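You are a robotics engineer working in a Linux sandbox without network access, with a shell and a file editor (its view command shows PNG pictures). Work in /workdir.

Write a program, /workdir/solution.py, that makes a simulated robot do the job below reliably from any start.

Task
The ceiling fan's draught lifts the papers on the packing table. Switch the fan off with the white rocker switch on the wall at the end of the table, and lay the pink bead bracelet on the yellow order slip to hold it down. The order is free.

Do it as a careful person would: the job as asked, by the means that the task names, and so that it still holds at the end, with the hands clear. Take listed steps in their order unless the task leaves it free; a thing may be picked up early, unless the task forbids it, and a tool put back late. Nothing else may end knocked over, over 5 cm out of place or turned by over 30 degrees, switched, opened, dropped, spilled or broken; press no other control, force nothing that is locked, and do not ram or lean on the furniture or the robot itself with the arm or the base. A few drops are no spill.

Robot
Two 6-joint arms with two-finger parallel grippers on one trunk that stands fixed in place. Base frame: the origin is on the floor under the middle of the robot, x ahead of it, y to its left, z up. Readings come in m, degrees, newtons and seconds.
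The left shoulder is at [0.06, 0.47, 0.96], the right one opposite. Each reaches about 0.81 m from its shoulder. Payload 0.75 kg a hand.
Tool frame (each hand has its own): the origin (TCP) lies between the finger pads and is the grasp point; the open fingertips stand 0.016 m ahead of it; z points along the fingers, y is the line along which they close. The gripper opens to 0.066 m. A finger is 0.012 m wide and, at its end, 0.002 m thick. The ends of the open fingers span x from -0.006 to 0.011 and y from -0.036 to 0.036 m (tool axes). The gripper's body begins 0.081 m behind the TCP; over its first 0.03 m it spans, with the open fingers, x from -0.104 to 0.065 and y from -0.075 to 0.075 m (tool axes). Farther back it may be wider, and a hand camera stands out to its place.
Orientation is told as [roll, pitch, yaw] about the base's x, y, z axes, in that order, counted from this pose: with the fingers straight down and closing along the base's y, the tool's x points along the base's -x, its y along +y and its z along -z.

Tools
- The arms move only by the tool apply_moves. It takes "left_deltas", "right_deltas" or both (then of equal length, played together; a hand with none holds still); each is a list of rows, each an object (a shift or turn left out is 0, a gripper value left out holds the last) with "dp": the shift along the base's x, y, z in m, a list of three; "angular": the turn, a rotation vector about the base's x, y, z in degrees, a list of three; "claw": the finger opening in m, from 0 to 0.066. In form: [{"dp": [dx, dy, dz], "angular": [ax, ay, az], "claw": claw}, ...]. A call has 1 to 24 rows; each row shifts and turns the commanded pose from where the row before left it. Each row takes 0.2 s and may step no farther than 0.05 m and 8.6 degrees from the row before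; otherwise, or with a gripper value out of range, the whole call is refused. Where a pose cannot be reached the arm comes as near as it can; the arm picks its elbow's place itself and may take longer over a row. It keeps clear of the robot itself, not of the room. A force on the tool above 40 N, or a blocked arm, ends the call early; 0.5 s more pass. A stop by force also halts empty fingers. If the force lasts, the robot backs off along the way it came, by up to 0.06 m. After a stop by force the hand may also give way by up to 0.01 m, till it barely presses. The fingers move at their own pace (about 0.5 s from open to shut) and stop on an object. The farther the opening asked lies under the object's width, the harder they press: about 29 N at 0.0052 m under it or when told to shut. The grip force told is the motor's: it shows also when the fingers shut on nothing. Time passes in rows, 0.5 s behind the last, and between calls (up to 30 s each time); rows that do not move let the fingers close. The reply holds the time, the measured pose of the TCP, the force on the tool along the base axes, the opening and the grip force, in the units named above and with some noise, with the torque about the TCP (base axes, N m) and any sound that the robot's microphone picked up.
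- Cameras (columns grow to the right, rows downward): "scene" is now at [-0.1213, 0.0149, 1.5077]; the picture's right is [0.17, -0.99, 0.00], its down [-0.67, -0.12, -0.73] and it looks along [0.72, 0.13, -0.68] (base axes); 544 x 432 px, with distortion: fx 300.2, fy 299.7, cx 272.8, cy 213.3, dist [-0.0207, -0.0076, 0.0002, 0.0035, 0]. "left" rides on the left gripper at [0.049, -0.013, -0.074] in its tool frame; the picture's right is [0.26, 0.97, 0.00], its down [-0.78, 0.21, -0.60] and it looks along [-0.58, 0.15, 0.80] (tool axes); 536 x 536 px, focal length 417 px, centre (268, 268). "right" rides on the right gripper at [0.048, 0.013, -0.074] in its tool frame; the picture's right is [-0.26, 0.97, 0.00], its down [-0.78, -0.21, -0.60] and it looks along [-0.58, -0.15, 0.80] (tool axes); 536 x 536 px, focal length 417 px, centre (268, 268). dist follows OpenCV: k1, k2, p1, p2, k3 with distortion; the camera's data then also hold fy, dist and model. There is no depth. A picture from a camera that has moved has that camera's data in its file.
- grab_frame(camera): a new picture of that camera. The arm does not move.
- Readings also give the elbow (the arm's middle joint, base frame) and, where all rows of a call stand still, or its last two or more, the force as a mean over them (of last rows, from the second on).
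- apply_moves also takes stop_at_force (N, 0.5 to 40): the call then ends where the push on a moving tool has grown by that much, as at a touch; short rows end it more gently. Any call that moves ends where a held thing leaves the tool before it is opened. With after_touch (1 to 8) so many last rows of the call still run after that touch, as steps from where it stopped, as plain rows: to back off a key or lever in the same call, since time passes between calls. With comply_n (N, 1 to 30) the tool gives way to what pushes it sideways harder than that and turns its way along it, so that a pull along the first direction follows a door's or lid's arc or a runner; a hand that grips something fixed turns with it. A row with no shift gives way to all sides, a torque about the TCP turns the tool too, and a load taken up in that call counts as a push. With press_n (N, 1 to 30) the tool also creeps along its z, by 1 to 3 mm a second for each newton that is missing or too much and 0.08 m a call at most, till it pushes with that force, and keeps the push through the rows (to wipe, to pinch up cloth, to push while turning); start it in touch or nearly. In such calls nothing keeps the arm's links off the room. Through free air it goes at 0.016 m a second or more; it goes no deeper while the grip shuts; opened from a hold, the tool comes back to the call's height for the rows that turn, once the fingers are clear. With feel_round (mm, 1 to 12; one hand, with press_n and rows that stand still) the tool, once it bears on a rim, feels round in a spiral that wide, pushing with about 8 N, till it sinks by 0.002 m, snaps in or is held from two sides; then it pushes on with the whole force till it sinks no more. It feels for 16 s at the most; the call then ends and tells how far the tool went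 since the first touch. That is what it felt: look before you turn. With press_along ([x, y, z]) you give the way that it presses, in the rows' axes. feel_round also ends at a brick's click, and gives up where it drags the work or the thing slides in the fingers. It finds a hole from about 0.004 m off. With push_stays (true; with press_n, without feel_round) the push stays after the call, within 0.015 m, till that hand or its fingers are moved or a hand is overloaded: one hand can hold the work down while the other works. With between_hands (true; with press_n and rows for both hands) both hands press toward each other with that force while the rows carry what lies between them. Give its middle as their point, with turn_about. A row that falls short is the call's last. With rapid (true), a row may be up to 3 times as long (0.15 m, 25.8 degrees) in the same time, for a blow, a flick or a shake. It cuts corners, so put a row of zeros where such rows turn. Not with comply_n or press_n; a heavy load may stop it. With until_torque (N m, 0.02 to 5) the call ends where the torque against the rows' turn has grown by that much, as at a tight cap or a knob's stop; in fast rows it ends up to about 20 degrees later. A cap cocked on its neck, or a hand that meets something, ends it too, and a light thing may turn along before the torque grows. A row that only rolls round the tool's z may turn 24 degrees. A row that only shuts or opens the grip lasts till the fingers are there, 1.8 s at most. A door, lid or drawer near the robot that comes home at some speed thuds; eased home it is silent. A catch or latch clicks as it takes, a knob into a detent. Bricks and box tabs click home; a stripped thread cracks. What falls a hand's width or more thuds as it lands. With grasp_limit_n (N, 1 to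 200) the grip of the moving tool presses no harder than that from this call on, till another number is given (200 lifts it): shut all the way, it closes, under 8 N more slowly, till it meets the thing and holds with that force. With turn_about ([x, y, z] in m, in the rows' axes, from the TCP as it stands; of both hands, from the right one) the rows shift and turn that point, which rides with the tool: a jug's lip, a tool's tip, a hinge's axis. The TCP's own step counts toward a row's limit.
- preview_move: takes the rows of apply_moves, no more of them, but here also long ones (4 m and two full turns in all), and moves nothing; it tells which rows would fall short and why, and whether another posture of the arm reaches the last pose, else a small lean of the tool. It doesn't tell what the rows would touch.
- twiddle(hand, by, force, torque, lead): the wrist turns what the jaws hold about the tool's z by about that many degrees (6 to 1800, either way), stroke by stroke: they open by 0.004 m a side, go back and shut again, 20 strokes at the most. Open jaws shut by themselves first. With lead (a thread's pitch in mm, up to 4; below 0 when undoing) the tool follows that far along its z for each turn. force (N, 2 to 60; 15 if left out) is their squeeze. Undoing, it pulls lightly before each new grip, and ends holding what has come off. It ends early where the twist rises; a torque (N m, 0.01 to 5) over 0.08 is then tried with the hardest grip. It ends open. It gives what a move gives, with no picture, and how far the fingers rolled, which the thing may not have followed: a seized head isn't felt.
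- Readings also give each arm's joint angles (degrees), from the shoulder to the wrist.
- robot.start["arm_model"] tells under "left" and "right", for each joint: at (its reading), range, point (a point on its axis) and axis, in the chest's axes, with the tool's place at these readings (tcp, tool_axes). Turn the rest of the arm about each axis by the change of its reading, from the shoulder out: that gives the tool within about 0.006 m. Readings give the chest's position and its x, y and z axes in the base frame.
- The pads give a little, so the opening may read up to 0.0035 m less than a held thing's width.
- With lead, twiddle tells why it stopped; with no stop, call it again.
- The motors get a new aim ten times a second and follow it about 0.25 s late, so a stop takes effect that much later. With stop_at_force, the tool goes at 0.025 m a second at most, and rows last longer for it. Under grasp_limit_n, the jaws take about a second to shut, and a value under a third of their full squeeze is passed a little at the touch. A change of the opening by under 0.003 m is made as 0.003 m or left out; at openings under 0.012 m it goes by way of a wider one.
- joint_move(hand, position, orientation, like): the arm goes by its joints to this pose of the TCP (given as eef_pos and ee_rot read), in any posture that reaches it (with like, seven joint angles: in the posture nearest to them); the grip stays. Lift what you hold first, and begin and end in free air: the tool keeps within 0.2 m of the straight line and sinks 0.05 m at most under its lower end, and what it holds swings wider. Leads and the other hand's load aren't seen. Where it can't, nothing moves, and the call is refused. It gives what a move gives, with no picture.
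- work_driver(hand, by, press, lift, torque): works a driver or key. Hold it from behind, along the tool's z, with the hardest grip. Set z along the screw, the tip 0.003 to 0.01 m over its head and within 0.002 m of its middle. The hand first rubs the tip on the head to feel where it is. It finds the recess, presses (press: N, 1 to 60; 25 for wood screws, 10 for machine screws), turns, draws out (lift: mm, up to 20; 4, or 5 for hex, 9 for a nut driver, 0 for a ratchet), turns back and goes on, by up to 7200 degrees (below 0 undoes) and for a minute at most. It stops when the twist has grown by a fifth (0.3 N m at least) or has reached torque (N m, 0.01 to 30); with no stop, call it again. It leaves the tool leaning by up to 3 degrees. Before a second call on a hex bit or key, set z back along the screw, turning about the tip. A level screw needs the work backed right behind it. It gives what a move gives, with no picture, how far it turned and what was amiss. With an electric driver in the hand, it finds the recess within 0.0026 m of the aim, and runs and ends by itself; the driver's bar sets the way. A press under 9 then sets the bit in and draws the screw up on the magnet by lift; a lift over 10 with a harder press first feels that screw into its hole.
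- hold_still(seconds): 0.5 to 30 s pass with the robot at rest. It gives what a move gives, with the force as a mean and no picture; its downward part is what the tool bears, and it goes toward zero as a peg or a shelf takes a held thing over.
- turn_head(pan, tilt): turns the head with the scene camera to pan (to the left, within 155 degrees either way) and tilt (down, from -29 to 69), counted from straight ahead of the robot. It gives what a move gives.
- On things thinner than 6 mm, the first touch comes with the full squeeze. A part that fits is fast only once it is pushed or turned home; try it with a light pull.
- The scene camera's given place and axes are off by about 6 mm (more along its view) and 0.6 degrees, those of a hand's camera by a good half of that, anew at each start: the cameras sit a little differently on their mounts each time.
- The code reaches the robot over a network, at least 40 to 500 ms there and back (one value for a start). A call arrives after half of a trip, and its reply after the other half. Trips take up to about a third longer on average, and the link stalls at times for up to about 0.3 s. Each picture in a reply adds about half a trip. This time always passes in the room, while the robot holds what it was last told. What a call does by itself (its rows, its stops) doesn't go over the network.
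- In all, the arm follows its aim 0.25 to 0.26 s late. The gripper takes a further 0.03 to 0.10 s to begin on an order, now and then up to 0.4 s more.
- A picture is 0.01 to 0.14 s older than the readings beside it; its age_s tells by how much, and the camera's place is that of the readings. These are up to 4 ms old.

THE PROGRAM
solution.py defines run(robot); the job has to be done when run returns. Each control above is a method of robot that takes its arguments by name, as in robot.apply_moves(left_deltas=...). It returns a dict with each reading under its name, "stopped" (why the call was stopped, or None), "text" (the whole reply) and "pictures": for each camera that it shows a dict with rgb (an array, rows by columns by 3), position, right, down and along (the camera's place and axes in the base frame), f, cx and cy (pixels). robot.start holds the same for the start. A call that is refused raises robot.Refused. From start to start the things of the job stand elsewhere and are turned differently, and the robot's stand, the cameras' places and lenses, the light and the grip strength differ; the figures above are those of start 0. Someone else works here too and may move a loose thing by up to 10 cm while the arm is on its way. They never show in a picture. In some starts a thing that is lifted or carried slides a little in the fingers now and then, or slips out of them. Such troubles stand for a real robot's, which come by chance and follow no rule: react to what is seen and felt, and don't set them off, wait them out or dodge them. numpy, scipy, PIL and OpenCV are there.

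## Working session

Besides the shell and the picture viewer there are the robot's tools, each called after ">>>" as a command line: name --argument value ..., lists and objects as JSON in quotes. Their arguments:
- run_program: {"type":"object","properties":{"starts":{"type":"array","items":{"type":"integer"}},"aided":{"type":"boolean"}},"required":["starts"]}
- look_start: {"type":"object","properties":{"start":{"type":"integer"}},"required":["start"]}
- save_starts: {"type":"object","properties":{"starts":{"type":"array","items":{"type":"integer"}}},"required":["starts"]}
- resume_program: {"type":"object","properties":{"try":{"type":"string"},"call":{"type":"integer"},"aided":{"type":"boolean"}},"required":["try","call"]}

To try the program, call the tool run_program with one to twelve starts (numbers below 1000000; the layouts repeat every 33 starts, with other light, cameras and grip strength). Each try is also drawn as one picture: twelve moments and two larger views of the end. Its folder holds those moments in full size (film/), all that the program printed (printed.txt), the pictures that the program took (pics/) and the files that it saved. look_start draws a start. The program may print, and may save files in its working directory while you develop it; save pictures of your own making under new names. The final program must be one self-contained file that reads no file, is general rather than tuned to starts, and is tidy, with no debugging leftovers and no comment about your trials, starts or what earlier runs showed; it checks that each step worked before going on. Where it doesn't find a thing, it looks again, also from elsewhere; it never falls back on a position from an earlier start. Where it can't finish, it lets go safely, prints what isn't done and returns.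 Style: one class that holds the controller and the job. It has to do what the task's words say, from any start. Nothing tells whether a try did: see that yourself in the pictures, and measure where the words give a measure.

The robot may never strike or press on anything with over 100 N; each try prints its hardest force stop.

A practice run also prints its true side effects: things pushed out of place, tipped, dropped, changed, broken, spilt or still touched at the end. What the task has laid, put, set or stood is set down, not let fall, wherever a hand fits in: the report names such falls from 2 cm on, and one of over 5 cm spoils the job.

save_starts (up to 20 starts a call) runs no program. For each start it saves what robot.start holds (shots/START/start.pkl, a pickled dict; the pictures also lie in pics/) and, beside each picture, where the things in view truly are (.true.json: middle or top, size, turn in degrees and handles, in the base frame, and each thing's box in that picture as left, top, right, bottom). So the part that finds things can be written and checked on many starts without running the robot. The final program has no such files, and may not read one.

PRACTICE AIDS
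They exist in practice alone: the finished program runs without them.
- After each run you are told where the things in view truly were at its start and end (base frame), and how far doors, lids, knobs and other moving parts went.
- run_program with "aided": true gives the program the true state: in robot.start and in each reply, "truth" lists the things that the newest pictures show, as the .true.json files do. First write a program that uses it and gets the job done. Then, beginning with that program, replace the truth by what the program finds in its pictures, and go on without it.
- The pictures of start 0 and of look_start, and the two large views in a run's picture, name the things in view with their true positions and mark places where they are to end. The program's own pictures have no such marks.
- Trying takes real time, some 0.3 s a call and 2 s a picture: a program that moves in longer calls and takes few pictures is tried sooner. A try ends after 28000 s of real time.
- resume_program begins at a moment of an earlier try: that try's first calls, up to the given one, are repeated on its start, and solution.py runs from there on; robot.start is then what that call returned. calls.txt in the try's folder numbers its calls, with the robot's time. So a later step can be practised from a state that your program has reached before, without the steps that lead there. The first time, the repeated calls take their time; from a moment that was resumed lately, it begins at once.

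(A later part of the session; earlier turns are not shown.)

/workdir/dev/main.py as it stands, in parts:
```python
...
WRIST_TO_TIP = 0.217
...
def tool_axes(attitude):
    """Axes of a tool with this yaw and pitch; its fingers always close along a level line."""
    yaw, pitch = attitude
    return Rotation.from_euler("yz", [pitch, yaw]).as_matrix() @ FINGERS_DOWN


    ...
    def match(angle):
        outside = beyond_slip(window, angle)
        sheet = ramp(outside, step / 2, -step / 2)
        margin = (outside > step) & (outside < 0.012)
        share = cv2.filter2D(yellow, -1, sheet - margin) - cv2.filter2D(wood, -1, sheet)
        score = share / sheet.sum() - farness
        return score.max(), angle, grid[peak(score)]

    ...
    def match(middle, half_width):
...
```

```bash
cd /workdir && sed -n 338,618p dev/main.py
```

```text
    window = level_grid(np.zeros(3), round(0.09 / step) * step, step)
    farness = 0.05 * np.linalg.norm(grid - near, axis=-1)

    def match(angle):
        outside = beyond_slip(window, angle)
        sheet = ramp(outside, step / 2, -step / 2)
        margin = (outside > step) & (outside < 0.012)
        share = cv2.filter2D(yellow, -1, sheet - margin) - cv2.filter2D(wood, -1, sheet)
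        score = share / sheet.sum() - farness
        return score.max(), angle, grid[peak(score)]

    def best(angles):
        return max(map(match, angles), key=lambda found: found[0])

    _, angle, _ = best(np.radians(np.arange(0, 180, 10)))
    share, angle, middle = best(angle + np.radians(np.arange(-6, 7, 2)))
    return middle, angle, share / past_ring[beyond_slip(grid - middle, angle) < 0].mean()


def find_clutter(picture, ring, slip, slip_angle, step=0.004):
    """Points around the ring and the slip where the picture shows something else than the table top."""
    grid = level_grid((ring + slip) / 2, np.linalg.norm(ring - slip) / 2 + 0.2, step)
    pixels = project(picture, grid)
    from_ring = np.linalg.norm((grid - ring)[..., :2], axis=-1)
    looks = [sample(image, pixels) for image in (*warm_hue(picture), log_grey(picture))]
    hue, saturation, brightness = (look - np.median(look[from_ring < 0.08]) for look in looks)
    bare = (np.abs(hue) < 0.09) & (saturation > -0.13) & (brightness > -0.5)
    on_ring = np.abs(from_ring - RING_RADIUS) < 2 * BEAD_RADIUS
    on_slip = beyond_slip(grid - slip, slip_angle) < 0.006
    return grid[ndimage.binary_opening(~(bare | on_ring | on_slip), np.ones((2, 2)))]


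def clearance(points, clutter):
    """Level distance from each point to the nearest clutter."""
    apart = points[:, None, :2] - clutter[None, :, :2]
    return np.sqrt((apart ** 2).sum(axis=-1).min(axis=1, initial=1.0))


def plan_route(ring, slip, clutter):
    """Two corners, relative to the ring, of a short way to the slip that stays over bare table."""
    line = (slip - ring) * [1, 1, 0]
    left = heading(bearing(line) + np.pi / 2)

    def cost(corners):
        stops = ring + np.array([np.zeros(3), *corners, line])
        crowding = [ramp(clearance(np.linspace(a, b, 8), clutter), 0.06, 0.0).mean() for a, b in zip(stops, stops[1:])]
        return np.linalg.norm(np.diff(stops, axis=0), axis=1) @ (1 + 12 * np.array(crowding))

    return min(([first * line + offset * left, second * line + offset * left]
                for offset in np.linspace(-0.14, 0.14, 15)
                for first, second in ((0.3, 0.7), (0.05, 0.6), (0.45, 0.9), (0.05, 0.9))), key=cost)


# ---------------------------------------------------------------- the switch and the fan

def room_bearing(picture):
    """Bearing, up to a quarter turn, that most level edges of the room share."""
    grey = cv2.cvtColor(picture["rgb"], cv2.COLOR_RGB2GRAY)
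    lines = cv2.createLineSegmentDetector().detect(grey)[0][:, 0]
    normals = np.cross(rays(picture, lines[:, :2]), rays(picture, lines[:, 2:]))
    length, normals = np.linalg.norm(normals, axis=1), unit(normals)
    on_robot = sample(cv2.erode(grey, np.ones((7, 7))), (lines[:, :2] + lines[:, 2:]) / 2) < 70
    use = (length > 0.04) & (np.abs(normals[:, 2]) > 0.06) & ~on_robot
    angles = np.radians(np.arange(0, 180, 0.5))
    votes = np.exp(-(heading(angles) @ normals[use].T / 0.015) ** 2) @ length[use]
    return angles[votes.reshape(2, -1).sum(axis=0).argmax()]


def wall_axes(angle):
    """Axes across, into and up a wall that is faced along this bearing."""
    return turned((angle - np.pi / 2) * UP)


def fine_detail(image, seen):
    def smooth(sigma):
        return cv2.GaussianBlur(image * seen, (0, 0), sigma) / (cv2.GaussianBlur(seen, (0, 0), sigma) + 1e-6)

    return (smooth(0.7) - smooth(3.0)) * seen


def switch_marks(step, with_screws):
    """Front views of the thin shadows round plate and rocker and of each screw, dark from afar."""
    x, y = np.meshgrid(*(step * np.arange(-n, n + 1) for n in ((PLATE_SIZE / 2 + 0.018) / step).astype(int)))
    outsides = [np.maximum(np.abs(x) - width / 2, np.abs(y) - height / 2) for width, height in (PLATE_SIZE, ROCKER_SIZE)]
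    marks = [sum(ramp(out, -step / 2, step / 2) * np.exp(-np.maximum(out, 0) / 0.004) for out in outsides)]
    if with_screws:
        marks += [ramp(np.hypot(x, y - side * SCREW_SPACING / 2), 0.0045, 0.002) for side in (-1, 1)]
    marks = [fine_detail(-mark.astype(np.float32), np.ones(mark.shape, np.float32)) for mark in marks]
    return [mark / np.linalg.norm(mark) for mark in marks]


def find_switch(picture, wall, distances, with_screws, step=0.002):
    """Middle and score (0 to 1) of the switch on a wall at one of these distances from the camera."""
    grey = cv2.GaussianBlur(log_grey(picture), (0, 0), 0.4 * step * picture["f"] / min(distances))
    marks = switch_marks(step, with_screws)
    window, eye = np.ones_like(marks[0]), picture["position"]

    def match(middle, half_width):
        flat = level_grid(np.zeros(3), half_width, step)
        grid = middle + flat[..., :1] * wall[:, 0] + flat[..., 1:2] * UP
        pixels = project(picture, grid)
        detail = fine_detail(sample(grey, pixels), (sample(picture["seen"], pixels) > 0.99).astype(np.float32))
        energy = cv2.matchTemplate(detail ** 2 + 0.002 ** 2, window, cv2.TM_CCORR)
        fits = np.maximum([cv2.matchTemplate(detail, mark, cv2.TM_CCORR) for mark in marks], 0)
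        score = fits.prod(axis=0) ** (1 / len(marks)) * np.sqrt(len(marks) / energy)
        row, col = peak(score)
        return grid[row + window.shape[0] // 2, col + window.shape[1] // 2], score[row, col]

    rough, _ = max((match(eye + d * wall[:, 1], 0.1 + 0.9 * d) for d in distances), key=lambda found: found[1])
    return max((match(eye + (rough - eye) * scale, 0.1) for scale in np.arange(0.94, 1.065, 0.01)),
               key=lambda found: found[1])


def fit_switch(picture, middle, axes, firmness):
    """Middle of the rocker's face, axes and seen share of the switch that is close to this pose."""
    edges = []
    for (width, height), depth in ((ROCKER_SIZE, 0), (PLATE_SIZE, ROCKER_RISE)):
        across, up = np.array([width / 2, 0, 0]), UP * height / 2
        for side, along in ((across, up), (-across, up), (up, across), (-up, across)):
            edges += [(side + share * along + [0, depth, 0], unit(along), unit(side))
                      for share in np.linspace(-0.85, 0.85, 14)]
    points, tangents, outward = np.swapaxes(edges, 0, 1)

    def outline(centre, turn):
        return centre + points @ turn.T, tangents @ turn.T, outward @ turn.T

    return fit_outline(picture, log_grey(picture), outline, middle, axes, (0.008, 0.004, 0.002), 0.02, firmness)


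def follow_switch(picture, middle, axes, leeway):
    """The best fitting pose of the partly hidden switch within `leeway` of this one, else this one."""
    best, aside = (middle, axes, 0.15), (-0.01, 0, 0.01)
    for start in [middle + axes @ [across, 0, up] for across in aside for up in aside]:
        fit = fit_switch(picture, start, axes, 2.0)
        alike = np.linalg.norm(fit[0] - middle) < leeway and np.linalg.norm(turn_between(axes, fit[1])) < 0.1
        if alike and fit[2] > best[2]:
            best = fit
    return best[:2]


def find_fan(picture):
    """Rows and columns of the widest wooden thing that hangs free under the ceiling, or None."""
    hue, saturation = warm_hue(picture)
    labels, _ = ndimage.label(ndimage.binary_dilation((saturation > 0.42) & (hue > 0.1), iterations=4))
    height, width = labels.shape
    best, widest = None, 0.15 * picture["f"]
    for rows, cols in ndimage.find_objects(labels):
        overhead = rays(picture, [[(cols.start + cols.stop) / 2, rows.stop]])[0, 2] > 0.12
        free = rows.start > 0 and cols.start > 0 and rows.stop < height and cols.stop < width
        if overhead and free and cols.stop - cols.start > widest:
            best, widest = (rows, cols), cols.stop - cols.start
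    return best


def dimming(before, after, box):
    """How much darker (log) the most dimmed spot in the box has got than the picture as a whole."""
    change = cv2.GaussianBlur(log_grey(before) - log_grey(after), (0, 0), 2)
    return (change[box] - np.median(change)).max()


# ---------------------------------------------------------------- the robot at its job

class Job:
    """The controller of both arms and the two steps of the job."""

    def __init__(self, robot):
        self.robot = robot
        self.reading = robot.start
        self.clicks = 0
        hands = ("left", "right")
        self.chain = {hand: arm_chain(robot.start, hand) for hand in hands}
        self.shoulder = {hand: self.chain[hand]["point"][1] for hand in hands}
        self.home = {hand: self.tip(hand) for hand in hands}
        self.goal = dict(self.home)  # where the fingertips are meant to be
        self.attitude = {hand: np.zeros(2) for hand in hands}  # yaw and pitch that they are meant to have
        self.joints = {hand: self.chain[hand]["at"] for hand in hands}  # joint angles for goal and attitude
        self.command = {hand: self.pose(hand) for hand in hands}  # the pose that the motors were told
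        self.lag = {hand: JOINT_LAG.copy() for hand in hands}
        self.rising = {hand: np.ones(7, int) for hand in hands}  # which way each joint last turned
        self.head_error = np.zeros(3)  # from where the head sees the ring to where the right hand does
        self.camera_shift = {}  # from where a hand's camera is said to be to where it is, in tool axes
        self.camera_line = {}  # from the hand's camera through its fingertips, in tool axes
        for hand in hands:
            eye = robot.start["pictures"][hand]["position"]
            self.camera_line[hand] = unit(self.tip(hand) - eye) @ self.pose(hand)[1]

    # ------------------------------------------------------------ readings

    def note(self, reply):
        self.reading = reply
        self.clicks += sum(line.count("click") for line in reply["text"].splitlines() if line.startswith("heard"))

    def pose(self, hand):
        turn = Rotation.from_euler("xyz", self.reading[f"{hand}_ee_rot"], degrees=True)
        return np.array(self.reading[f"{hand}_eef_pos"]), turn.as_matrix() @ FINGERS_DOWN

    def tip(self, hand):
        position, axes = self.pose(hand)
        return position + axes @ TIP

    def gap(self, hand):
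        return self.reading[f"{hand}_finger_gap"]

    def holds_bead(self):
        return 0.006 < self.gap("right") < 0.024 and self.reading["right_grip_force"] > 3

    # ------------------------------------------------------------ moving

    def row_toward(self, hand, position, axes):
        """The longest allowed row from the commanded pose toward this one."""
        at, at_axes = self.command[hand]
        shift, turn = limited(position - at, 0.049), limited(turn_between(at_axes, axes), np.radians(8.4))
        self.command[hand] = at + shift, turned(turn) @ at_axes
        return {"dp": shift.tolist(), "angular": np.degrees(turn).tolist()}

    def rows_to(self, hand, tip, attitude, step):
        """Rows that take the fingertips straight to `tip`, each joint led by the lag that it will have."""
        chain, start, start_attitude = self.chain[hand], self.goal[hand], self.attitude[hand]
        count = 1 + int(max(np.linalg.norm(tip - start) / step, np.linalg.norm(attitude - start_attitude) / 0.12))
        rows = []
        for share in np.arange(1, count + 1) / count:
            axes = tool_axes(start_attitude + share * (attitude - start_attitude))
            joints = arm_joints(chain, start + share * (tip - start) - axes @ TIP, axes, self.joints[hand])
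            change, self.joints[hand] = joints - self.joints[hand], joints
            self.rising[hand] = np.where(np.abs(change) > 0.001, change > 0, self.rising[hand])
            position, axes, _ = arm_pose(chain, joints - np.choose(self.rising[hand], self.lag[hand]))
            rows.append(self.row_toward(hand, position, axes))
        self.goal[hand], self.attitude[hand] = tip, attitude
        return rows + [self.row_toward(hand, position, axes)]

    def learn_lag(self, hand, was_rising):
        """Correct the lags by what the joints missed: after a reversal only for the new direction."""
        miss = arm_joints(self.chain[hand], *self.pose(hand), self.joints[hand]) - self.joints[hand]
        for way in (0, 1):
            affected = (self.rising[hand] == way) | (self.rising[hand] == was_rising)
            self.lag[hand][way] += 0.7 * miss * affected
        self.lag[hand] = np.clip(self.lag[hand], JOINT_LAG - 0.06, JOINT_LAG + 0.06)

    def restart_from_reading(self, hand):
        """After a stop the robot takes the measured pose as its command."""
        position, axes = self.command[hand] = self.pose(hand)
        yaw = self.attitude[hand][0] + wrapped(bearing(axes[:, 1]) - np.pi / 2 - self.attitude[hand][0])
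        self.attitude[hand] = np.array([yaw, np.arctan2(axes[2, 0], -axes[2, 2])])
        self.goal[hand] = self.tip(hand)
        self.joints[hand] = arm_joints(self.chain[hand], position, axes, np.radians(self.reading[f"{hand}_joint angles"]))

    def move(self, hand, tip, attitude=None, claw=None, step=0.03, wait=0, touching=False):
        """Take the fingertips straight to `tip`, then rest for `wait` rows. False if the move was stopped."""
        was_rising = self.rising[hand]
        attitude = self.attitude[hand] if attitude is None else np.array(attitude, float)
        rows = self.rows_to(hand, tip, attitude, step) + [{}] * wait
        if claw is not None:
            rows[0]["claw"] = claw
        for first in range(0, len(rows), 24):
            self.note(self.robot.apply_moves(**{f"{hand}_deltas": rows[first:first + 24]}))
            if self.reading["stopped"]:
                self.restart_from_reading(hand)
                return False
        if not touching:
            self.learn_lag(hand, was_rising)
        return True

    def shift(self, hand, offset, **options):
        return self.move(hand, self.goal[hand] + offset, **options)

    def wrist_reach(self, hand, tip, attitude):
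        return np.linalg.norm(tip - WRIST_TO_TIP * tool_axes(attitude)[:, 2] - self.shoulder[hand])

    def go_home(self, hand):
        for _ in range(3):
            if self.move(hand, self.home[hand], (0, 0), OPEN):
                break

    # ------------------------------------------------------------ looking

    def look_around(self, pan, tilt):
        """A picture of the head's camera at this pan and tilt (degrees)."""
        if np.abs(np.subtract(self.reading["head pan, tilt"], (pan, tilt))).max() > 2:
            self.note(self.robot.turn_head(pan=float(pan), tilt=float(tilt)))
        picture = dict(self.robot.grab_frame(camera="scene")["pictures"]["scene"], close=False)
        picture["seen"] = np.ones(picture["rgb"].shape[:2], np.float32)
```

```bash
cd /workdir && cat dev/awkward.py && cut -c1-230 runs/012_start73/trace.txt | tail -150
```

```text
# ---- development: first put the ring somewhere awkward
_PL = [(-.035,-.03), (-.06,.055), (-.105,.235), (.03,-.04), (-.081,.074), (-.065,.135), (-.13,-.08), (.03,.035)]
_k = int(abs(hash(0)))
_tr = Job.transfer
def _transfer(self, ring, slip, clutter):
    global find_slip
    if getattr(self, 'placed', False): return _tr(self, ring, slip, clutter)
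    key = {(431,-56):0,(462,-107):1,(436,-57):2,(460,-49):3,(457,-57):4,(439,-112):5,(396,-33):6,(431,-67):7}[self.key]
    real = find_slip; find_slip = lambda p, near, *a: (near, 0, 0)
    _tr(self, ring, slip + [*_PL[key], 0], clutter); find_slip = real
    self.placed = self.holds_bead(); print('AWKWARD', _PL[key], self.placed)
Job.transfer = _transfer
def _nofan(self):
    self.key = tuple(round(v * 1000) for v in self.robot.T['bead bracelet']['centre'][:2])
    sw, wall = next(self.switch_sightings()); view, lit, box = self.search_fan(wall); dimming(lit, self.look_around(*view), box)
    self.look_around(28, 24); dimming(lit, self.look_around(*view), box)
Job.switch_fan_off = _nofan
   r 25.3 [433.2 -92.2 822.6] err [ 0.5 -1.8  0.3] F15 g 0.066 0.1 ([0.431, -0.067, 0.756], 0, -154.0)
   r 26.6 [433.2 -91.7 822.9] err [ 0.5 -1.3  0.6] F10 g 0.034 0.0 ([0.431, -0.067, 0.756], 0, -154.0)
   r 28.1 [428.8 -88.9 787.2] err [-2.9  1.6 -0.1] F7 g 0.034 0.0 ([0.431, -0.067, 0.756], 0, -154.0)
   pic 8 right
FIND_RING ([425.2 -62.2 755.4] 0.660)
FIT_RING ([424.5 -61.8 753.3] up[-0.1 -2.8]yaw25 0.720)
   r 29.8 [427.9 -90.4 764.9] err [-3.1  1.7 -1.3] F5 g 0.034 0.0 ([0.431, -0.067, 0.756], 0, -154.0)
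   pic 9 right
FIND_RING ([424.5 -61.8 753.3] 0.606)
FIT_RING ([424.9 -63.  752.5] up[-0.6 -4.2]yaw25 0.643)
   r 31.7 [430.1 -93.  751.4] err [-1.2  0.3  2. ] F8 g 0.0338 0.1 ([0.431, -0.067, 0.756], 0, -154.0)
   r 33.6 [429.9 -91.6 750.8] err [-1.4  1.7  1.4] F7 g 0.011 33.3 ([0.422, -0.066, 0.756], 0, -137.0)
PICK_UP [424.9 -63.  752.5]
   r 35.1 [428.8 -94.2 775.1] err [-1.1 -2.6 -0.7] F11 g 0.0109 33.1 ([0.421, -0.069, 0.779], 1, -138.0)
   r 37.8 [ 521.9 -197.4  775.6] err [ 0.2  0.4 -0.3] F15 g 0.0109 32.9 ([0.514, -0.172, 0.779], 1, -141.0)
   r 39.9 [ 630.6 -230.9  772.7] err [-0.  -4.5 -3.1] F18 g 0.0109 33.4 ([0.625, -0.203, 0.774], 2, -150.0)
   r 41.8 [ 677.6 -157.2  774.2] err [ 0.1 -4.9 -1.6] F30 g 0.0109 33.0 ([0.669, -0.129, 0.775], 2, -146.0)
   pic 10 right
FIND_RING ([ 668.7 -128.1  775.3] 0.434)
FIT_RING ([ 668.7 -125.4  774.9] up[ 0.9 -1.8]yaw32 0.387)
CARRY None
AWKWARD (0.03, 0.035) True
   r 43.5 [ 677.9 -155.   764. ] err [ 0.4 -2.7 -0.9] F26 g 0.0109 32.7 ([0.669, -0.127, 0.765], 2, -146.0)
   r 44.6 [ 679.9 -150.3  762.4] err [2.4 1.9 1.6] F11 g 0.0109 33.0 ([0.67, -0.123, 0.764], 1, -145.0)
   r 45.7 [ 679.7 -150.   761.5] err [2.2 2.2 4.7] F7 g 0.0109 33.3 ([0.67, -0.122, 0.762], 1, -145.0)
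   r 46.8 [ 680.4 -149.9  758.7] err [2.9 2.3 5.8] F7 g 0.0109 32.6 ([0.671, -0.122, 0.76], 1, -145.0)
   r 47.9 [ 680.  -150.1  755.6] err [2.6 2.2 6.7] F11 g 0.0109 33.1 ([0.671, -0.123, 0.757], 1, -146.0)
   r 49.0 [ 680.7 -150.1  755.2] err [ 3.2  2.2 10.4] F24 g 0.0109 33.1 ([0.671, -0.122, 0.757], 1, -146.0)
   r 50.2 [ 676.1 -153.4  756.8] err [-1.4 -1.1 -1.4] F34 g 0.0109 32.6 ([0.667, -0.126, 0.758], 3, -146.0)
SET_DOWN None
   r 51.9 [ 675.3 -153.8  756.7] err [-2.2 -1.5 -1.6] F7 g 0.0338 0.1 ([0.666, -0.126, 0.757], 0, -146.0)
   r 54.6 [ 677.6 -153.4  886.7] err [ 0.1 -1.1 -3.3] F9 g 0.0338 0.1 ([0.666, -0.126, 0.757], 0, -146.0)
   r 57.9 [ 561.8 -469.3  960.3] err [ 1.9  0.5 10.3] F17 g 0.0659 0.1 ([0.666, -0.126, 0.757], 0, -146.0)
   pic 11 scene
FIND_RING ([ 662. -134.  756.] 0.675)
FIND_SLIP ([ 649. -175.  750.] 2.374 0.885)
PLAN_GRIP (3.179 0.628 1)
   r 62.0 [ 648.9 -145.5  890.1] err [-0.  -0.7 -5.9] F27 g 0.0659 0.2 ([0.666, -0.126, 0.757], 0, -146.0)
   r 63.4 [ 648.3 -143.1  837.9] err [-0.6  1.8  1.9] F8 g 0.0659 0.0 ([0.666, -0.126, 0.757], 0, -146.0)
   pic 12 right
FIND_RING ([ 666. -120.  756.] 0.760)
FIT_RING ([ 666.8 -120.   755.8] up[-3.4 -5.8]yaw33 0.958)
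PLAN_GRIP (2.927 0.628 1)
PLAN_ROUTE ([-0.7 -2.1  0. ] [-11.7 -36.9   0. ])
   r 65.6 [ 664.3 -153.9  821.9] err [ 1.9 -3.1 -0.8] F32 g 0.0659 0.1 ([0.666, -0.126, 0.757], 0, -146.0)
   r 66.9 [ 662.5 -151.2  822.1] err [ 0.1 -0.4 -0.6] F31 g 0.0338 0.0 ([0.666, -0.126, 0.757], 0, -146.0)
   r 68.4 [ 661.2 -149.4  786.5] err [-0.2  1.1 -1.2] F5 g 0.0338 0.0 ([0.666, -0.126, 0.757], 0, -146.0)
   pic 13 right
FIND_RING ([ 666.8 -122.   755.8] 0.605)
FIT_RING ([ 666.2 -121.1  755. ] up[-2.8 -5.2]yaw33 0.560)
   r 70.1 [ 657.5 -152.8  763.2] err [-3.3 -1.2 -4.8] F23 g 0.0338 0.0 ([0.666, -0.126, 0.757], 0, -146.0)
   pic 14 right
FIND_RING ([ 666.2 -123.1  755. ] 0.553)
FIT_RING ([ 666.3 -122.1  754.4] up[-3.6 -6.1]yaw33 0.542)
   r 72.0 [ 661.4 -148.7  754.5] err [0.5 3.9 3.1] F20 g 0.0338 0.1 ([0.666, -0.126, 0.757], 0, -146.0)
   r 73.9 [ 661.9 -148.8  755.1] err [1.  3.8 3.8] F18 g 0.0161 33.0 ([0.665, -0.12, 0.757], 0, -141.0)
   r 75.4 [ 662.2 -149.   754.5] err [1.2 3.6 3.2] F26 g 0.0341 0.1 ([0.665, -0.12, 0.757], 1, -141.0)
   r 76.7 [ 670.1 -152.2  767.7] err [1.3 2.1 0.4] F32 g 0.0341 0.1 ([0.665, -0.12, 0.757], 1, -141.0)
   pic 15 right
FIND_RING ([ 666.3 -116.1  754.4] 0.581)
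FIT_RING ([ 665.  -115.1  755. ] up[-1.5 -4.3]yaw37 0.423)
   r 78.4 [ 670.6 -149.9  765.6] err [ 3.2 -2.5 13.6] F31 g 0.0341 0.0 ([0.665, -0.12, 0.757], 1, -141.0) !!right hand out of reach, approached as far as the arm can: row 3 (row 3: joint 2 at its end (1 is at the shoulder); short 
   r 80.6 [ 670.9 -149.   765.9] err [ 3.5 -1.6 14. ] F18 g 0.0 25.0 ([0.685, -0.131, 0.757], 0, 170.0)
PICK_UP None
   r 82.3 [ 671.4 -149.6  766.5] err [ 4.  -2.2 14.5] F16 g 0.0338 0.0 ([0.689, -0.115, 0.757], 0, 170.0)
   r 85.3 [ 668.6 -151.7  895.4] err [ 1.2 -4.3  5.4] F29 g 0.034 0.0 ([0.686, -0.117, 0.756], 1, 169.0)
   r 88.6 [ 567.6 -469.   960.4] err [ 7.7  0.8 10.4] F17 g 0.066 0.0 ([0.686, -0.117, 0.756], 1, 169.0)
   pic 16 scene
FIND_RING ([ 682. -124.  756.] 0.471)
FIND_SLIP ([ 649. -175.  750.] 2.374 0.927)
PLAN_GRIP (3.178 0.628 1)
   r 92.6 [ 671.2 -138.3  899.4] err [ 2.3 -3.5  3.4] F32 g 0.066 0.0 ([0.686, -0.117, 0.756], 1, 169.0)
   r 93.9 [ 666.3 -135.4  833.4] err [-2.6 -0.5 -2.6] F8 g 0.066 0.1 ([0.686, -0.117, 0.756], 1, 169.0)
   pic 17 right
FIND_RING ([ 686. -110.  756.] 0.811)
FIT_RING ([ 686.6 -110.9  756.6] up[-0.5 -3.4]yaw77 0.976)
PLAN_GRIP None
PLAN_ROUTE ([-1.7 -2.6  0. ] [-29.7 -45.9   0. ])
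   r 96.0 [ 666.1 -135.6  830.3] err [-2.9 -0.8 -5.7] F16 g 0.034 0.0 ([0.686, -0.117, 0.756], 1, 169.0)
   r 97.7 [ 668.3 -134.3  877.2] err [ -0.7   0.5 -12.8] F8 g 0.034 0.0 ([0.686, -0.117, 0.756], 1, 169.0)
   r 101.0 [ 565.8 -469.7  965.3] err [ 5.9  0.1 15.3] F17 g 0.066 0.2 ([0.686, -0.117, 0.756], 1, 169.0)
   pic 18 scene
FIND_RING ([ 682. -124.  756.] 0.466)
FIND_SLIP ([ 649. -175.  750.] 2.374 0.924)
PLAN_GRIP (3.178 0.628 1)
   r 105.1 [ 672.6 -142.1  883.1] err [  3.6  -7.2 -12.9] F31 g 0.066 0.1 ([0.686, -0.117, 0.756], 1, 169.0)
   r 106.4 [ 668.5 -136.9  833.8] err [-0.5 -2.1 -2.2] F8 g 0.066 0.1 ([0.686, -0.117, 0.756], 1, 169.0)
   pic 19 right
FIND_RING ([ 686. -110.  756.] 0.801)
FIT_RING ([ 686.6 -111.   756.5] up[-0.6 -3.2]yaw77 0.964)
PLAN_GRIP None
PLAN_ROUTE ([-1.7 -2.6  0. ] [-29.7 -45.9   0. ])
   r 108.4 [ 667.1 -135.7  830.3] err [-1.9 -0.8 -5.7] F28 g 0.034 0.0 ([0.686, -0.117, 0.756], 1, 169.0)
   r 110.2 [ 667.4 -133.8  877.6] err [ -1.6   1.  -12.4] F9 g 0.034 0.0 ([0.686, -0.117, 0.756], 1, 169.0)
   r 113.5 [ 561.7 -467.7  961.1] err [ 1.8  2.1 11.1] F17 g 0.066 0.1 ([0.686, -0.117, 0.756], 1, 169.0)
   pic 20 scene
FIND_RING ([ 682. -124.  756.] 0.476)
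FIND_SLIP ([ 649. -175.  750.] 2.374 0.926)
PLAN_GRIP (3.178 0.628 1)
   r 117.5 [ 666.5 -136.3  879.4] err [ -2.5  -1.5 -16.6] F32 g 0.066 0.1 ([0.686, -0.117, 0.756], 1, 169.0)
   r 118.8 [ 664.5 -134.9  827.7] err [-4.5 -0.1 -8.3] F8 g 0.066 0.1 ([0.686, -0.117, 0.756], 1, 169.0)
   pic 21 right
FIND_RING ([ 686. -112.  756.] 0.800)
FIT_RING ([ 686.3 -111.5  756.6] up[-0.8 -3.2]yaw77 0.982)
PLAN_GRIP (3.181 0.628 1)
PLAN_ROUTE ([-14.9 -23.    0. ] [-29.7 -45.9   0. ])
   r 120.3 [ 686.6 -142.3  817.5] err [-3.1  0.1 -6.1] F33 g 0.066 0.0 ([0.686, -0.117, 0.756], 1, 169.0)
   r 121.7 [ 689.6 -141.6  822.4] err [-0.1  0.7 -1.1] F33 g 0.034 0.0 ([0.686, -0.117, 0.756], 1, 169.0)
   r 123.2 [ 688.1 -144.5  783.7] err [-0.6 -2.1 -4.8] F8 g 0.034 0.1 ([0.686, -0.117, 0.756], 1, 169.0)
   pic 22 right
FIND_RING ([ 686.3 -111.5  756.6] 0.605)
FIT_RING ([ 686.8 -112.5  756.2] up[-0.8 -3.8]yaw77 0.571)
   r 124.9 [ 692.4 -141.   773.9] err [3.2 2.5 4.8] F34 g 0.034 0.0 ([0.686, -0.117, 0.756], 1, 169.0)
   pic 23 right
FIND_RING ([ 686.8 -114.5  756.2] 0.666)
FIT_RING ([ 686.3 -112.7  756.5] up[ 0.  -4.1]yaw77 0.530)
   r 126.6 [ 689.9 -142.5  760.1] err [1.2 1.1 6.7] F10 g 0.034 0.0 ([0.686, -0.117, 0.756], 1, 169.0)
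   r 127.8 [ 692.8 -143.2  766.8] err [ 4.   0.4 13.3] F13 g 0.0107 32.6 ([0.698, -0.115, 0.761], 2, 152.0) !!stopped in row 1 (right hand): the force on the tool passed its limit at 40 N (the readings are from after the stop); th
PICK_UP [ 686.3 -112.7  756.5]
   r 129.4 [ 692.9 -141.3  795.6] err [0.2 2.  3.9] F11 g 0.0107 33.0 ([0.698, -0.113, 0.788], 1, 153.0)
   r 130.9 [ 681.  -162.1  797.9] err [3.3 4.  6.2] F32 g 0.0107 33.2 ([0.687, -0.134, 0.791], 2, 153.0)
   r 132.2 [ 664.7 -186.2  796.9] err [2.4 3.  5.1] F27 g 0.0107 32.6 ([0.671, -0.158, 0.79], 1, 152.0)
   r 133.3 [ 659.2 -192.7  793.7] err [0.3 0.4 1.9] F27 g 0.0107 33.1 ([0.666, -0.165, 0.787], 1, 151.0)
   pic 24 right
FIND_RING ([ 669.7 -158.1  783.1] 0.550)
FIT_RING ([ 666.5 -161.7  785.6] up[-1.4 -8.8]yaw62 0.458)
FIND_SLIP ([ 653.3 -160.5  750.5] 2.339 0.414)
   r 134.8 [ 646.8 -192.4  792.9] err [ 0.6 -1.   1.1] F26 g 0.0107 32.8 ([0.654, -0.165, 0.786], 1, 151.0)
   pic 25 right
FIND_RING ([ 655.9 -159.4  784.8] 0.508)
FIT_RING ([ 654.1 -160.9  784.9] up[-1.6 -7.1]yaw61 0.452)
FIND_SLIP ([ 653.3 -160.5  750.5] 2.339 0.626)
CARRY None
   r 136.6 [ 647.3 -191.9  788.1] err [ 1.1 -0.4  7.4] F7 g 0.0107 33.1 ([0.655, -0.164, 0.782], 1, 151.0)
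   r 137.7 [ 644.4 -193.2  775.7] err [-1.8 -1.8 -1.1] F10 g 0.0107 33.0 ([0.652, -0.165, 0.769], 1, 151.0)
   r 138.8 [ 644.  -193.1  771.1] err [-2.2 -1.6 -1.7] F11 g 0.0107 32.9 ([0.651, -0.165, 0.765], 1, 151.0)
   r 139.9 [ 643.6 -193.2  767. ] err [-2.6 -1.7 -1.8] F11 g 0.0107 32.7 ([0.651, -0.165, 0.761], 1, 151.0)
   r 141.0 [ 646.3 -191.6  766.6] err [ 0.1 -0.1  1.8] F20 g 0.0107 32.9 ([0.654, -0.164, 0.76], 1, 152.0)
   r 142.1 [ 646.5 -191.8  763.7] err [ 0.3 -0.3  2.9] F19 g 0.0107 32.4 ([0.654, -0.164, 0.757], 1, 152.0)
   r 143.3 [ 647.6 -190.8  763.2] err [1.4 0.6 6.4] F20 g 0.0107 32.5 ([0.655, -0.163, 0.757], 1, 152.0)
   r 144.4 [ 646.6 -190.3  768.7] err [0.4 1.2 2.6] F23 g 0.0107 32.3 ([0.653, -0.162, 0.762], 1, 152.0)
SET_DOWN None
   r 146.1 [ 644.9 -190.9  767.7] err [-1.3  0.5  1.5] F13 g 0.0337 0.1 ([0.653, -0.162, 0.757], 0, 152.0)
   r 148.8 [ 649.6 -188.1  891.7] err [3.4 3.3 1.7] F9 g 0.0337 0.1 ([0.653, -0.162, 0.757], 0, 152.0)
   r 151.7 [ 565.2 -466.6  969.2] err [ 5.3  3.2 19.2] F17 g 0.0658 0.1 ([0.653, -0.162, 0.757], 0, 152.0)
   pic 26 scene
FIND_RING ([ 650. -170.  756.] 0.662)
FIND_SLIP ([ 649. -175.  750.] 2.374 0.851)
   r 157.9 [ 303.2 -468.9 1156.5] err [ 5.4  1.1 16. ] F14 g 0.0658 0.1 ([0.653, -0.162, 0.757], 0, 152.0)
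The bracelet lies on the slip.
```

```bash
cd /workdir && grep -n -B8 -A6 "out of reach" runs/012_start69/trace.txt | cut -c1-220; cat > dev/t13.py <<'E'
import sys,re,glob; sys.path.insert(0,'dev')
from main import *
sh=np.array([.06,-.47,.96])
def wr(tip,att): return np.linalg.norm(np.array(tip)/1000-WRIST_TO_TIP*tool_axes(att)[:,2]-sh)
rows=[]
for f in sorted(glob.glob('runs/0*/trace.txt')):
    if f[5:8]<'009': continue
    L=open(f).read().splitlines(); att=None; prev=None
    for l in L:
        m=re.match(r'PLAN_GRIP \((\S+) (\S+) (\S+)\)',l)
        if m: att=float(m[1]),float(m[2])
        m=re.match(r'\s+r (\S+) \[(.*?)\] err \[(.*?)\] F(\d+) g (\S+) (\S+)',l)
        if m:
            cur=(np.array(m[2].split(),float),np.array(m[3].split(),float),float(m[5]),float(m[6]),'reach' in l)
            if prev and abs(prev[2]-.034)<.002 and cur[3]>10:
                rows.append((wr(prev[0]-prev[1],att),f[5:-10],prev[1],cur[2],prev[4]))
            prev=cur
for r in sorted(rows,key=lambda r:r[0]): print('%.3f'%r[0],*r[1:])
E
python3 dev/t13.py
```

```text
39-FIND_RING ([449.8 -70.  746.5] 0.526)
40-FIT_RING ([447.8 -69.6 745.7] up[-2.   1.2]yaw50 0.369)
41-   r 41.3 [473.2 -92.5 750.4] err [ 2.2 -0.4  7.8] F14 g 0.0349 1.8 ([0.432, -0.056, 0.756], 0, 142.0)
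42-   r 43.3 [473.8 -91.8 750.7] err [2.9 0.4 8.1] F13 g 0.0126 32.8 ([0.436, -0.052, 0.756], 0, 129.0)
43-PICK_UP [447.8 -69.6 745.7]
44-   r 45.1 [473.6 -94.6 775.6] err [-0.2 -2.8 -0.1] F9 g 0.011 33.3 ([0.442, -0.054, 0.783], 4, 122.0)
45-   r 46.7 [516.8 -73.5 774.1] err [ 0.2 -2.3 -1.6] F16 g 0.0107 33.1 ([0.493, -0.029, 0.775], 3, 109.0)
46-   r 48.5 [561.3 -22.1 773.8] err [ 0.8 -2.2 -2. ] F24 g 0.0107 33.1 ([0.541, 0.022, 0.776], 3, 108.0)
47:   r 49.9 [580.3  16.4 776. ] err [-1.  -6.9  0.2] F32 g 0.0107 32.5 ([0.561, 0.058, 0.777], 1, 109.0) !!right hand out of reach, approached as far as the arm can: row 3 (row 3: joint 2 at its end (1 is at the shoulde
48-   pic 11 right
49-FIND_RING ([567.1  43.2 770.7] 0.438)
50-FIT_RING ([569.9  45.9 761.5] up[ 0.3 -1.9]yaw19 0.351)
51-CARRY None
52-AWKWARD (-0.105, 0.235) True
53:   r 51.4 [578.7  15.8 770.3] err [-2.5 -7.5  5.6] F7 g 0.0107 33.1 ([0.559, 0.058, 0.772], 1, 109.0) !!right hand out of reach, approached as far as the arm can: row 1 (row 1: joint 2 at its end (1 is at the shoulder
54-   r 52.6 [571.9  10.9 755.3] err [ -9.4 -12.4  -5.4] F27 g 0.0107 33.3 ([0.552, 0.053, 0.756], 0, 110.0)
55-   r 53.8 [572.2  11.2 755.4] err [ -9.1 -12.2  -1.3] F24 g 0.0107 33.2 ([0.552, 0.054, 0.756], 0, 110.0)
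56:   r 54.8 [572.2  11.2 755.4] err [ -9.1 -12.2   2.7] F24 g 0.0107 33.4 ([0.552, 0.054, 0.756], 0, 110.0) !!right hand out of reach, approached as far as the arm can: row 1 (row 1: joint 2 at its end (1 is at the shou
57-   r 56.0 [572.4  10.9 755.4] err [ -8.9 -12.4   6.7] F25 g 0.0107 33.0 ([0.552, 0.054, 0.756], 0, 110.0)
58-   r 57.2 [570.7   9.9 755.5] err [-10.6 -13.4  -2.9] F13 g 0.0107 33.3 ([0.551, 0.052, 0.756], 0, 110.0)
59-SET_DOWN None
60-   r 59.5 [570.8  10.1 756.1] err [-10.5 -13.2  -2.3] F23 g 0.0338 0.0 ([0.551, 0.052, 0.756], 0, 110.0)
61-   r 62.4 [564.5   6.3 852.6] err [-16.7 -17.  -37.4] F37 g 0.0338 0.2 ([0.551, 0.052, 0.756], 0, 110.0)
62-   r 66.8 [ 568.  -479.7  938.9] err [  8.1  -9.7 -11.1] F12 g 0.0658 0.1 ([0.551, 0.052, 0.756], 0, 110.0)
0.353 012_start72 [-1.2 -0.5  3.2] 0.0149 False
0.361 012_start72 [1.7 1.9 3.7] 0.0109 False
0.402 011_start33 [-0.1  0.4  3.7] 0.0108 False
0.414 010_start15 [-0.2 -0.6  2.1] 0.011 False
0.415 010_start11 [ 0.2 -0.   4. ] 0.0109 False
0.420 010_start12 [-0.8 -1.5  2.5] 0.0109 False
0.420 010_start15 [-0.4 -0.3  2.4] 0.0136 False
0.432 012_start69 [-1.   3.8  7.3] 0.0163 False
0.433 012_start73 [-1.2  0.3  2. ] 0.011 False
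0.435 009_start4 [ 1.6 -1.8  1.1] 0.012 False
0.437 012_start69 [ 2.2 -0.4  7.8] 0.0126 False
0.439 009_start7 [-1.6  0.6  2.1] 0.0163 False
0.440 010_start9 [-1.7 -0.   2.2] 0.0153 False
0.445 009_start5 [-0.1 -0.2  2.3] 0.0159 False
0.445 011_start14 [0.3 1.5 4.6] 0.0144 False
0.446 012_start71 [0.7 2.2 1.9] 0.0112 False
0.447 010_start14 [-1.3  1.8  4.5] 0.0152 False
0.455 011_start14 [-0.5 -1.6  4.2] 0.011 False
0.464 009_start3 [0.1 0.7 6.8] 0.0115 False
0.465 010_start19 [-0.4  0.9  5.9] 0.0144 False
0.470 009_start1 [-2.5 -2.3  2.8] 0.0111 False
0.471 010_start17 [ 0.5 -0.7  2.5] 0.011 False
0.474 010_start18 [-0.4 -3.3  1.9] 0.0126 False
0.476 009_start0 [-0.2 -0.3  3. ] 0.0109 False
0.481 011_start8 [-0.5 -1.   1.8] 0.0108 False
0.483 010_start8 [-0.2 -0.4  1.8] 0.0111 False
0.486 012_start67 [0.9 1.  1.9] 0.0108 False
0.489 012_start70 [-0.6 -0.8  5.4] 0.0155 False
0.489 010_start10 [-1.5 -0.1  2.4] 0.0148 False
0.494 012_start66 [-2.  -3.3  3.1] 0.011 False
0.497 012_start72 [3.4 0.9 3.2] 0.012 False
0.498 012_start70 [ 2.3 -0.9  9.2] 0.011 False
0.501 011_start35 [-0.4  0.6  2.7] 0.0109 False
0.502 009_start6 [ 1.4 -1.   3.5] 0.0156 False
0.517 012_start70 [ 0.5 -0.6  1.9] 0.0147 False
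0.525 012_start70 [-1.4  0.4  2.8] 0.011 False
0.526 012_start66 [0.1 0.4 3.1] 0.0146 False
0.527 012_start68 [-2.  -0.3  1.1] 0.0151 False
0.529 009_start2 [ 2.3 -3.4  1.6] 0.0108 False
0.532 012_start68 [-0.1 -1.4  0.7] 0.0111 False
0.533 012_start67 [-3.5 -1.8 -4.1] 0.012 False
0.534 012_start66 [0.4 1.1 3.5] 0.011 False
0.534 012_start68 [-0.7  0.2  1.9] 0.0151 False
0.538 012_start69 [-1.7 -1.1  6.1] 0.016 False
0.542 012_start69 [ 4.7 -1.1 12.2] 0.0107 False
0.545 012_start68 [1.  1.3 1. ] 0.0108 False
0.546 012_start71 [-2.6 -0.5 -1.7] 0.0164 False
0.548 011_start39 [5.  1.6 4.6] 0.0109 False
0.548 012_start71 [-0.8 -1.7  3.1] 0.0157 False
0.554 011_start43 [1.7 3.5 3.3] 0.0128 False
0.559 011_start43 [-1.1 -3.2  1.3] 0.0114 False
0.560 010_start13 [-1.3 -2.3  2.5] 0.0109 False
0.563 011_start49 [-0.2 -0.9  2.9] 0.0109 False
0.564 010_start16 [-0.7 -0.6  3.1] 0.011 False
0.566 012_start71 [1.1 0.4 2.7] 0.0112 False
0.568 011_start46 [ 0.1 -0.5  1.8] 0.0155 False
0.574 011_start46 [ 0.3 -1.3  1.9] 0.011 False
0.589 012_start73 [0.5 3.9 3.1] 0.0161 False
0.596 012_start73 [1.2 1.1 6.7] 0.0107 False
0.597 012_start73 [ 3.2 -2.5 13.6] 0.0 True
```

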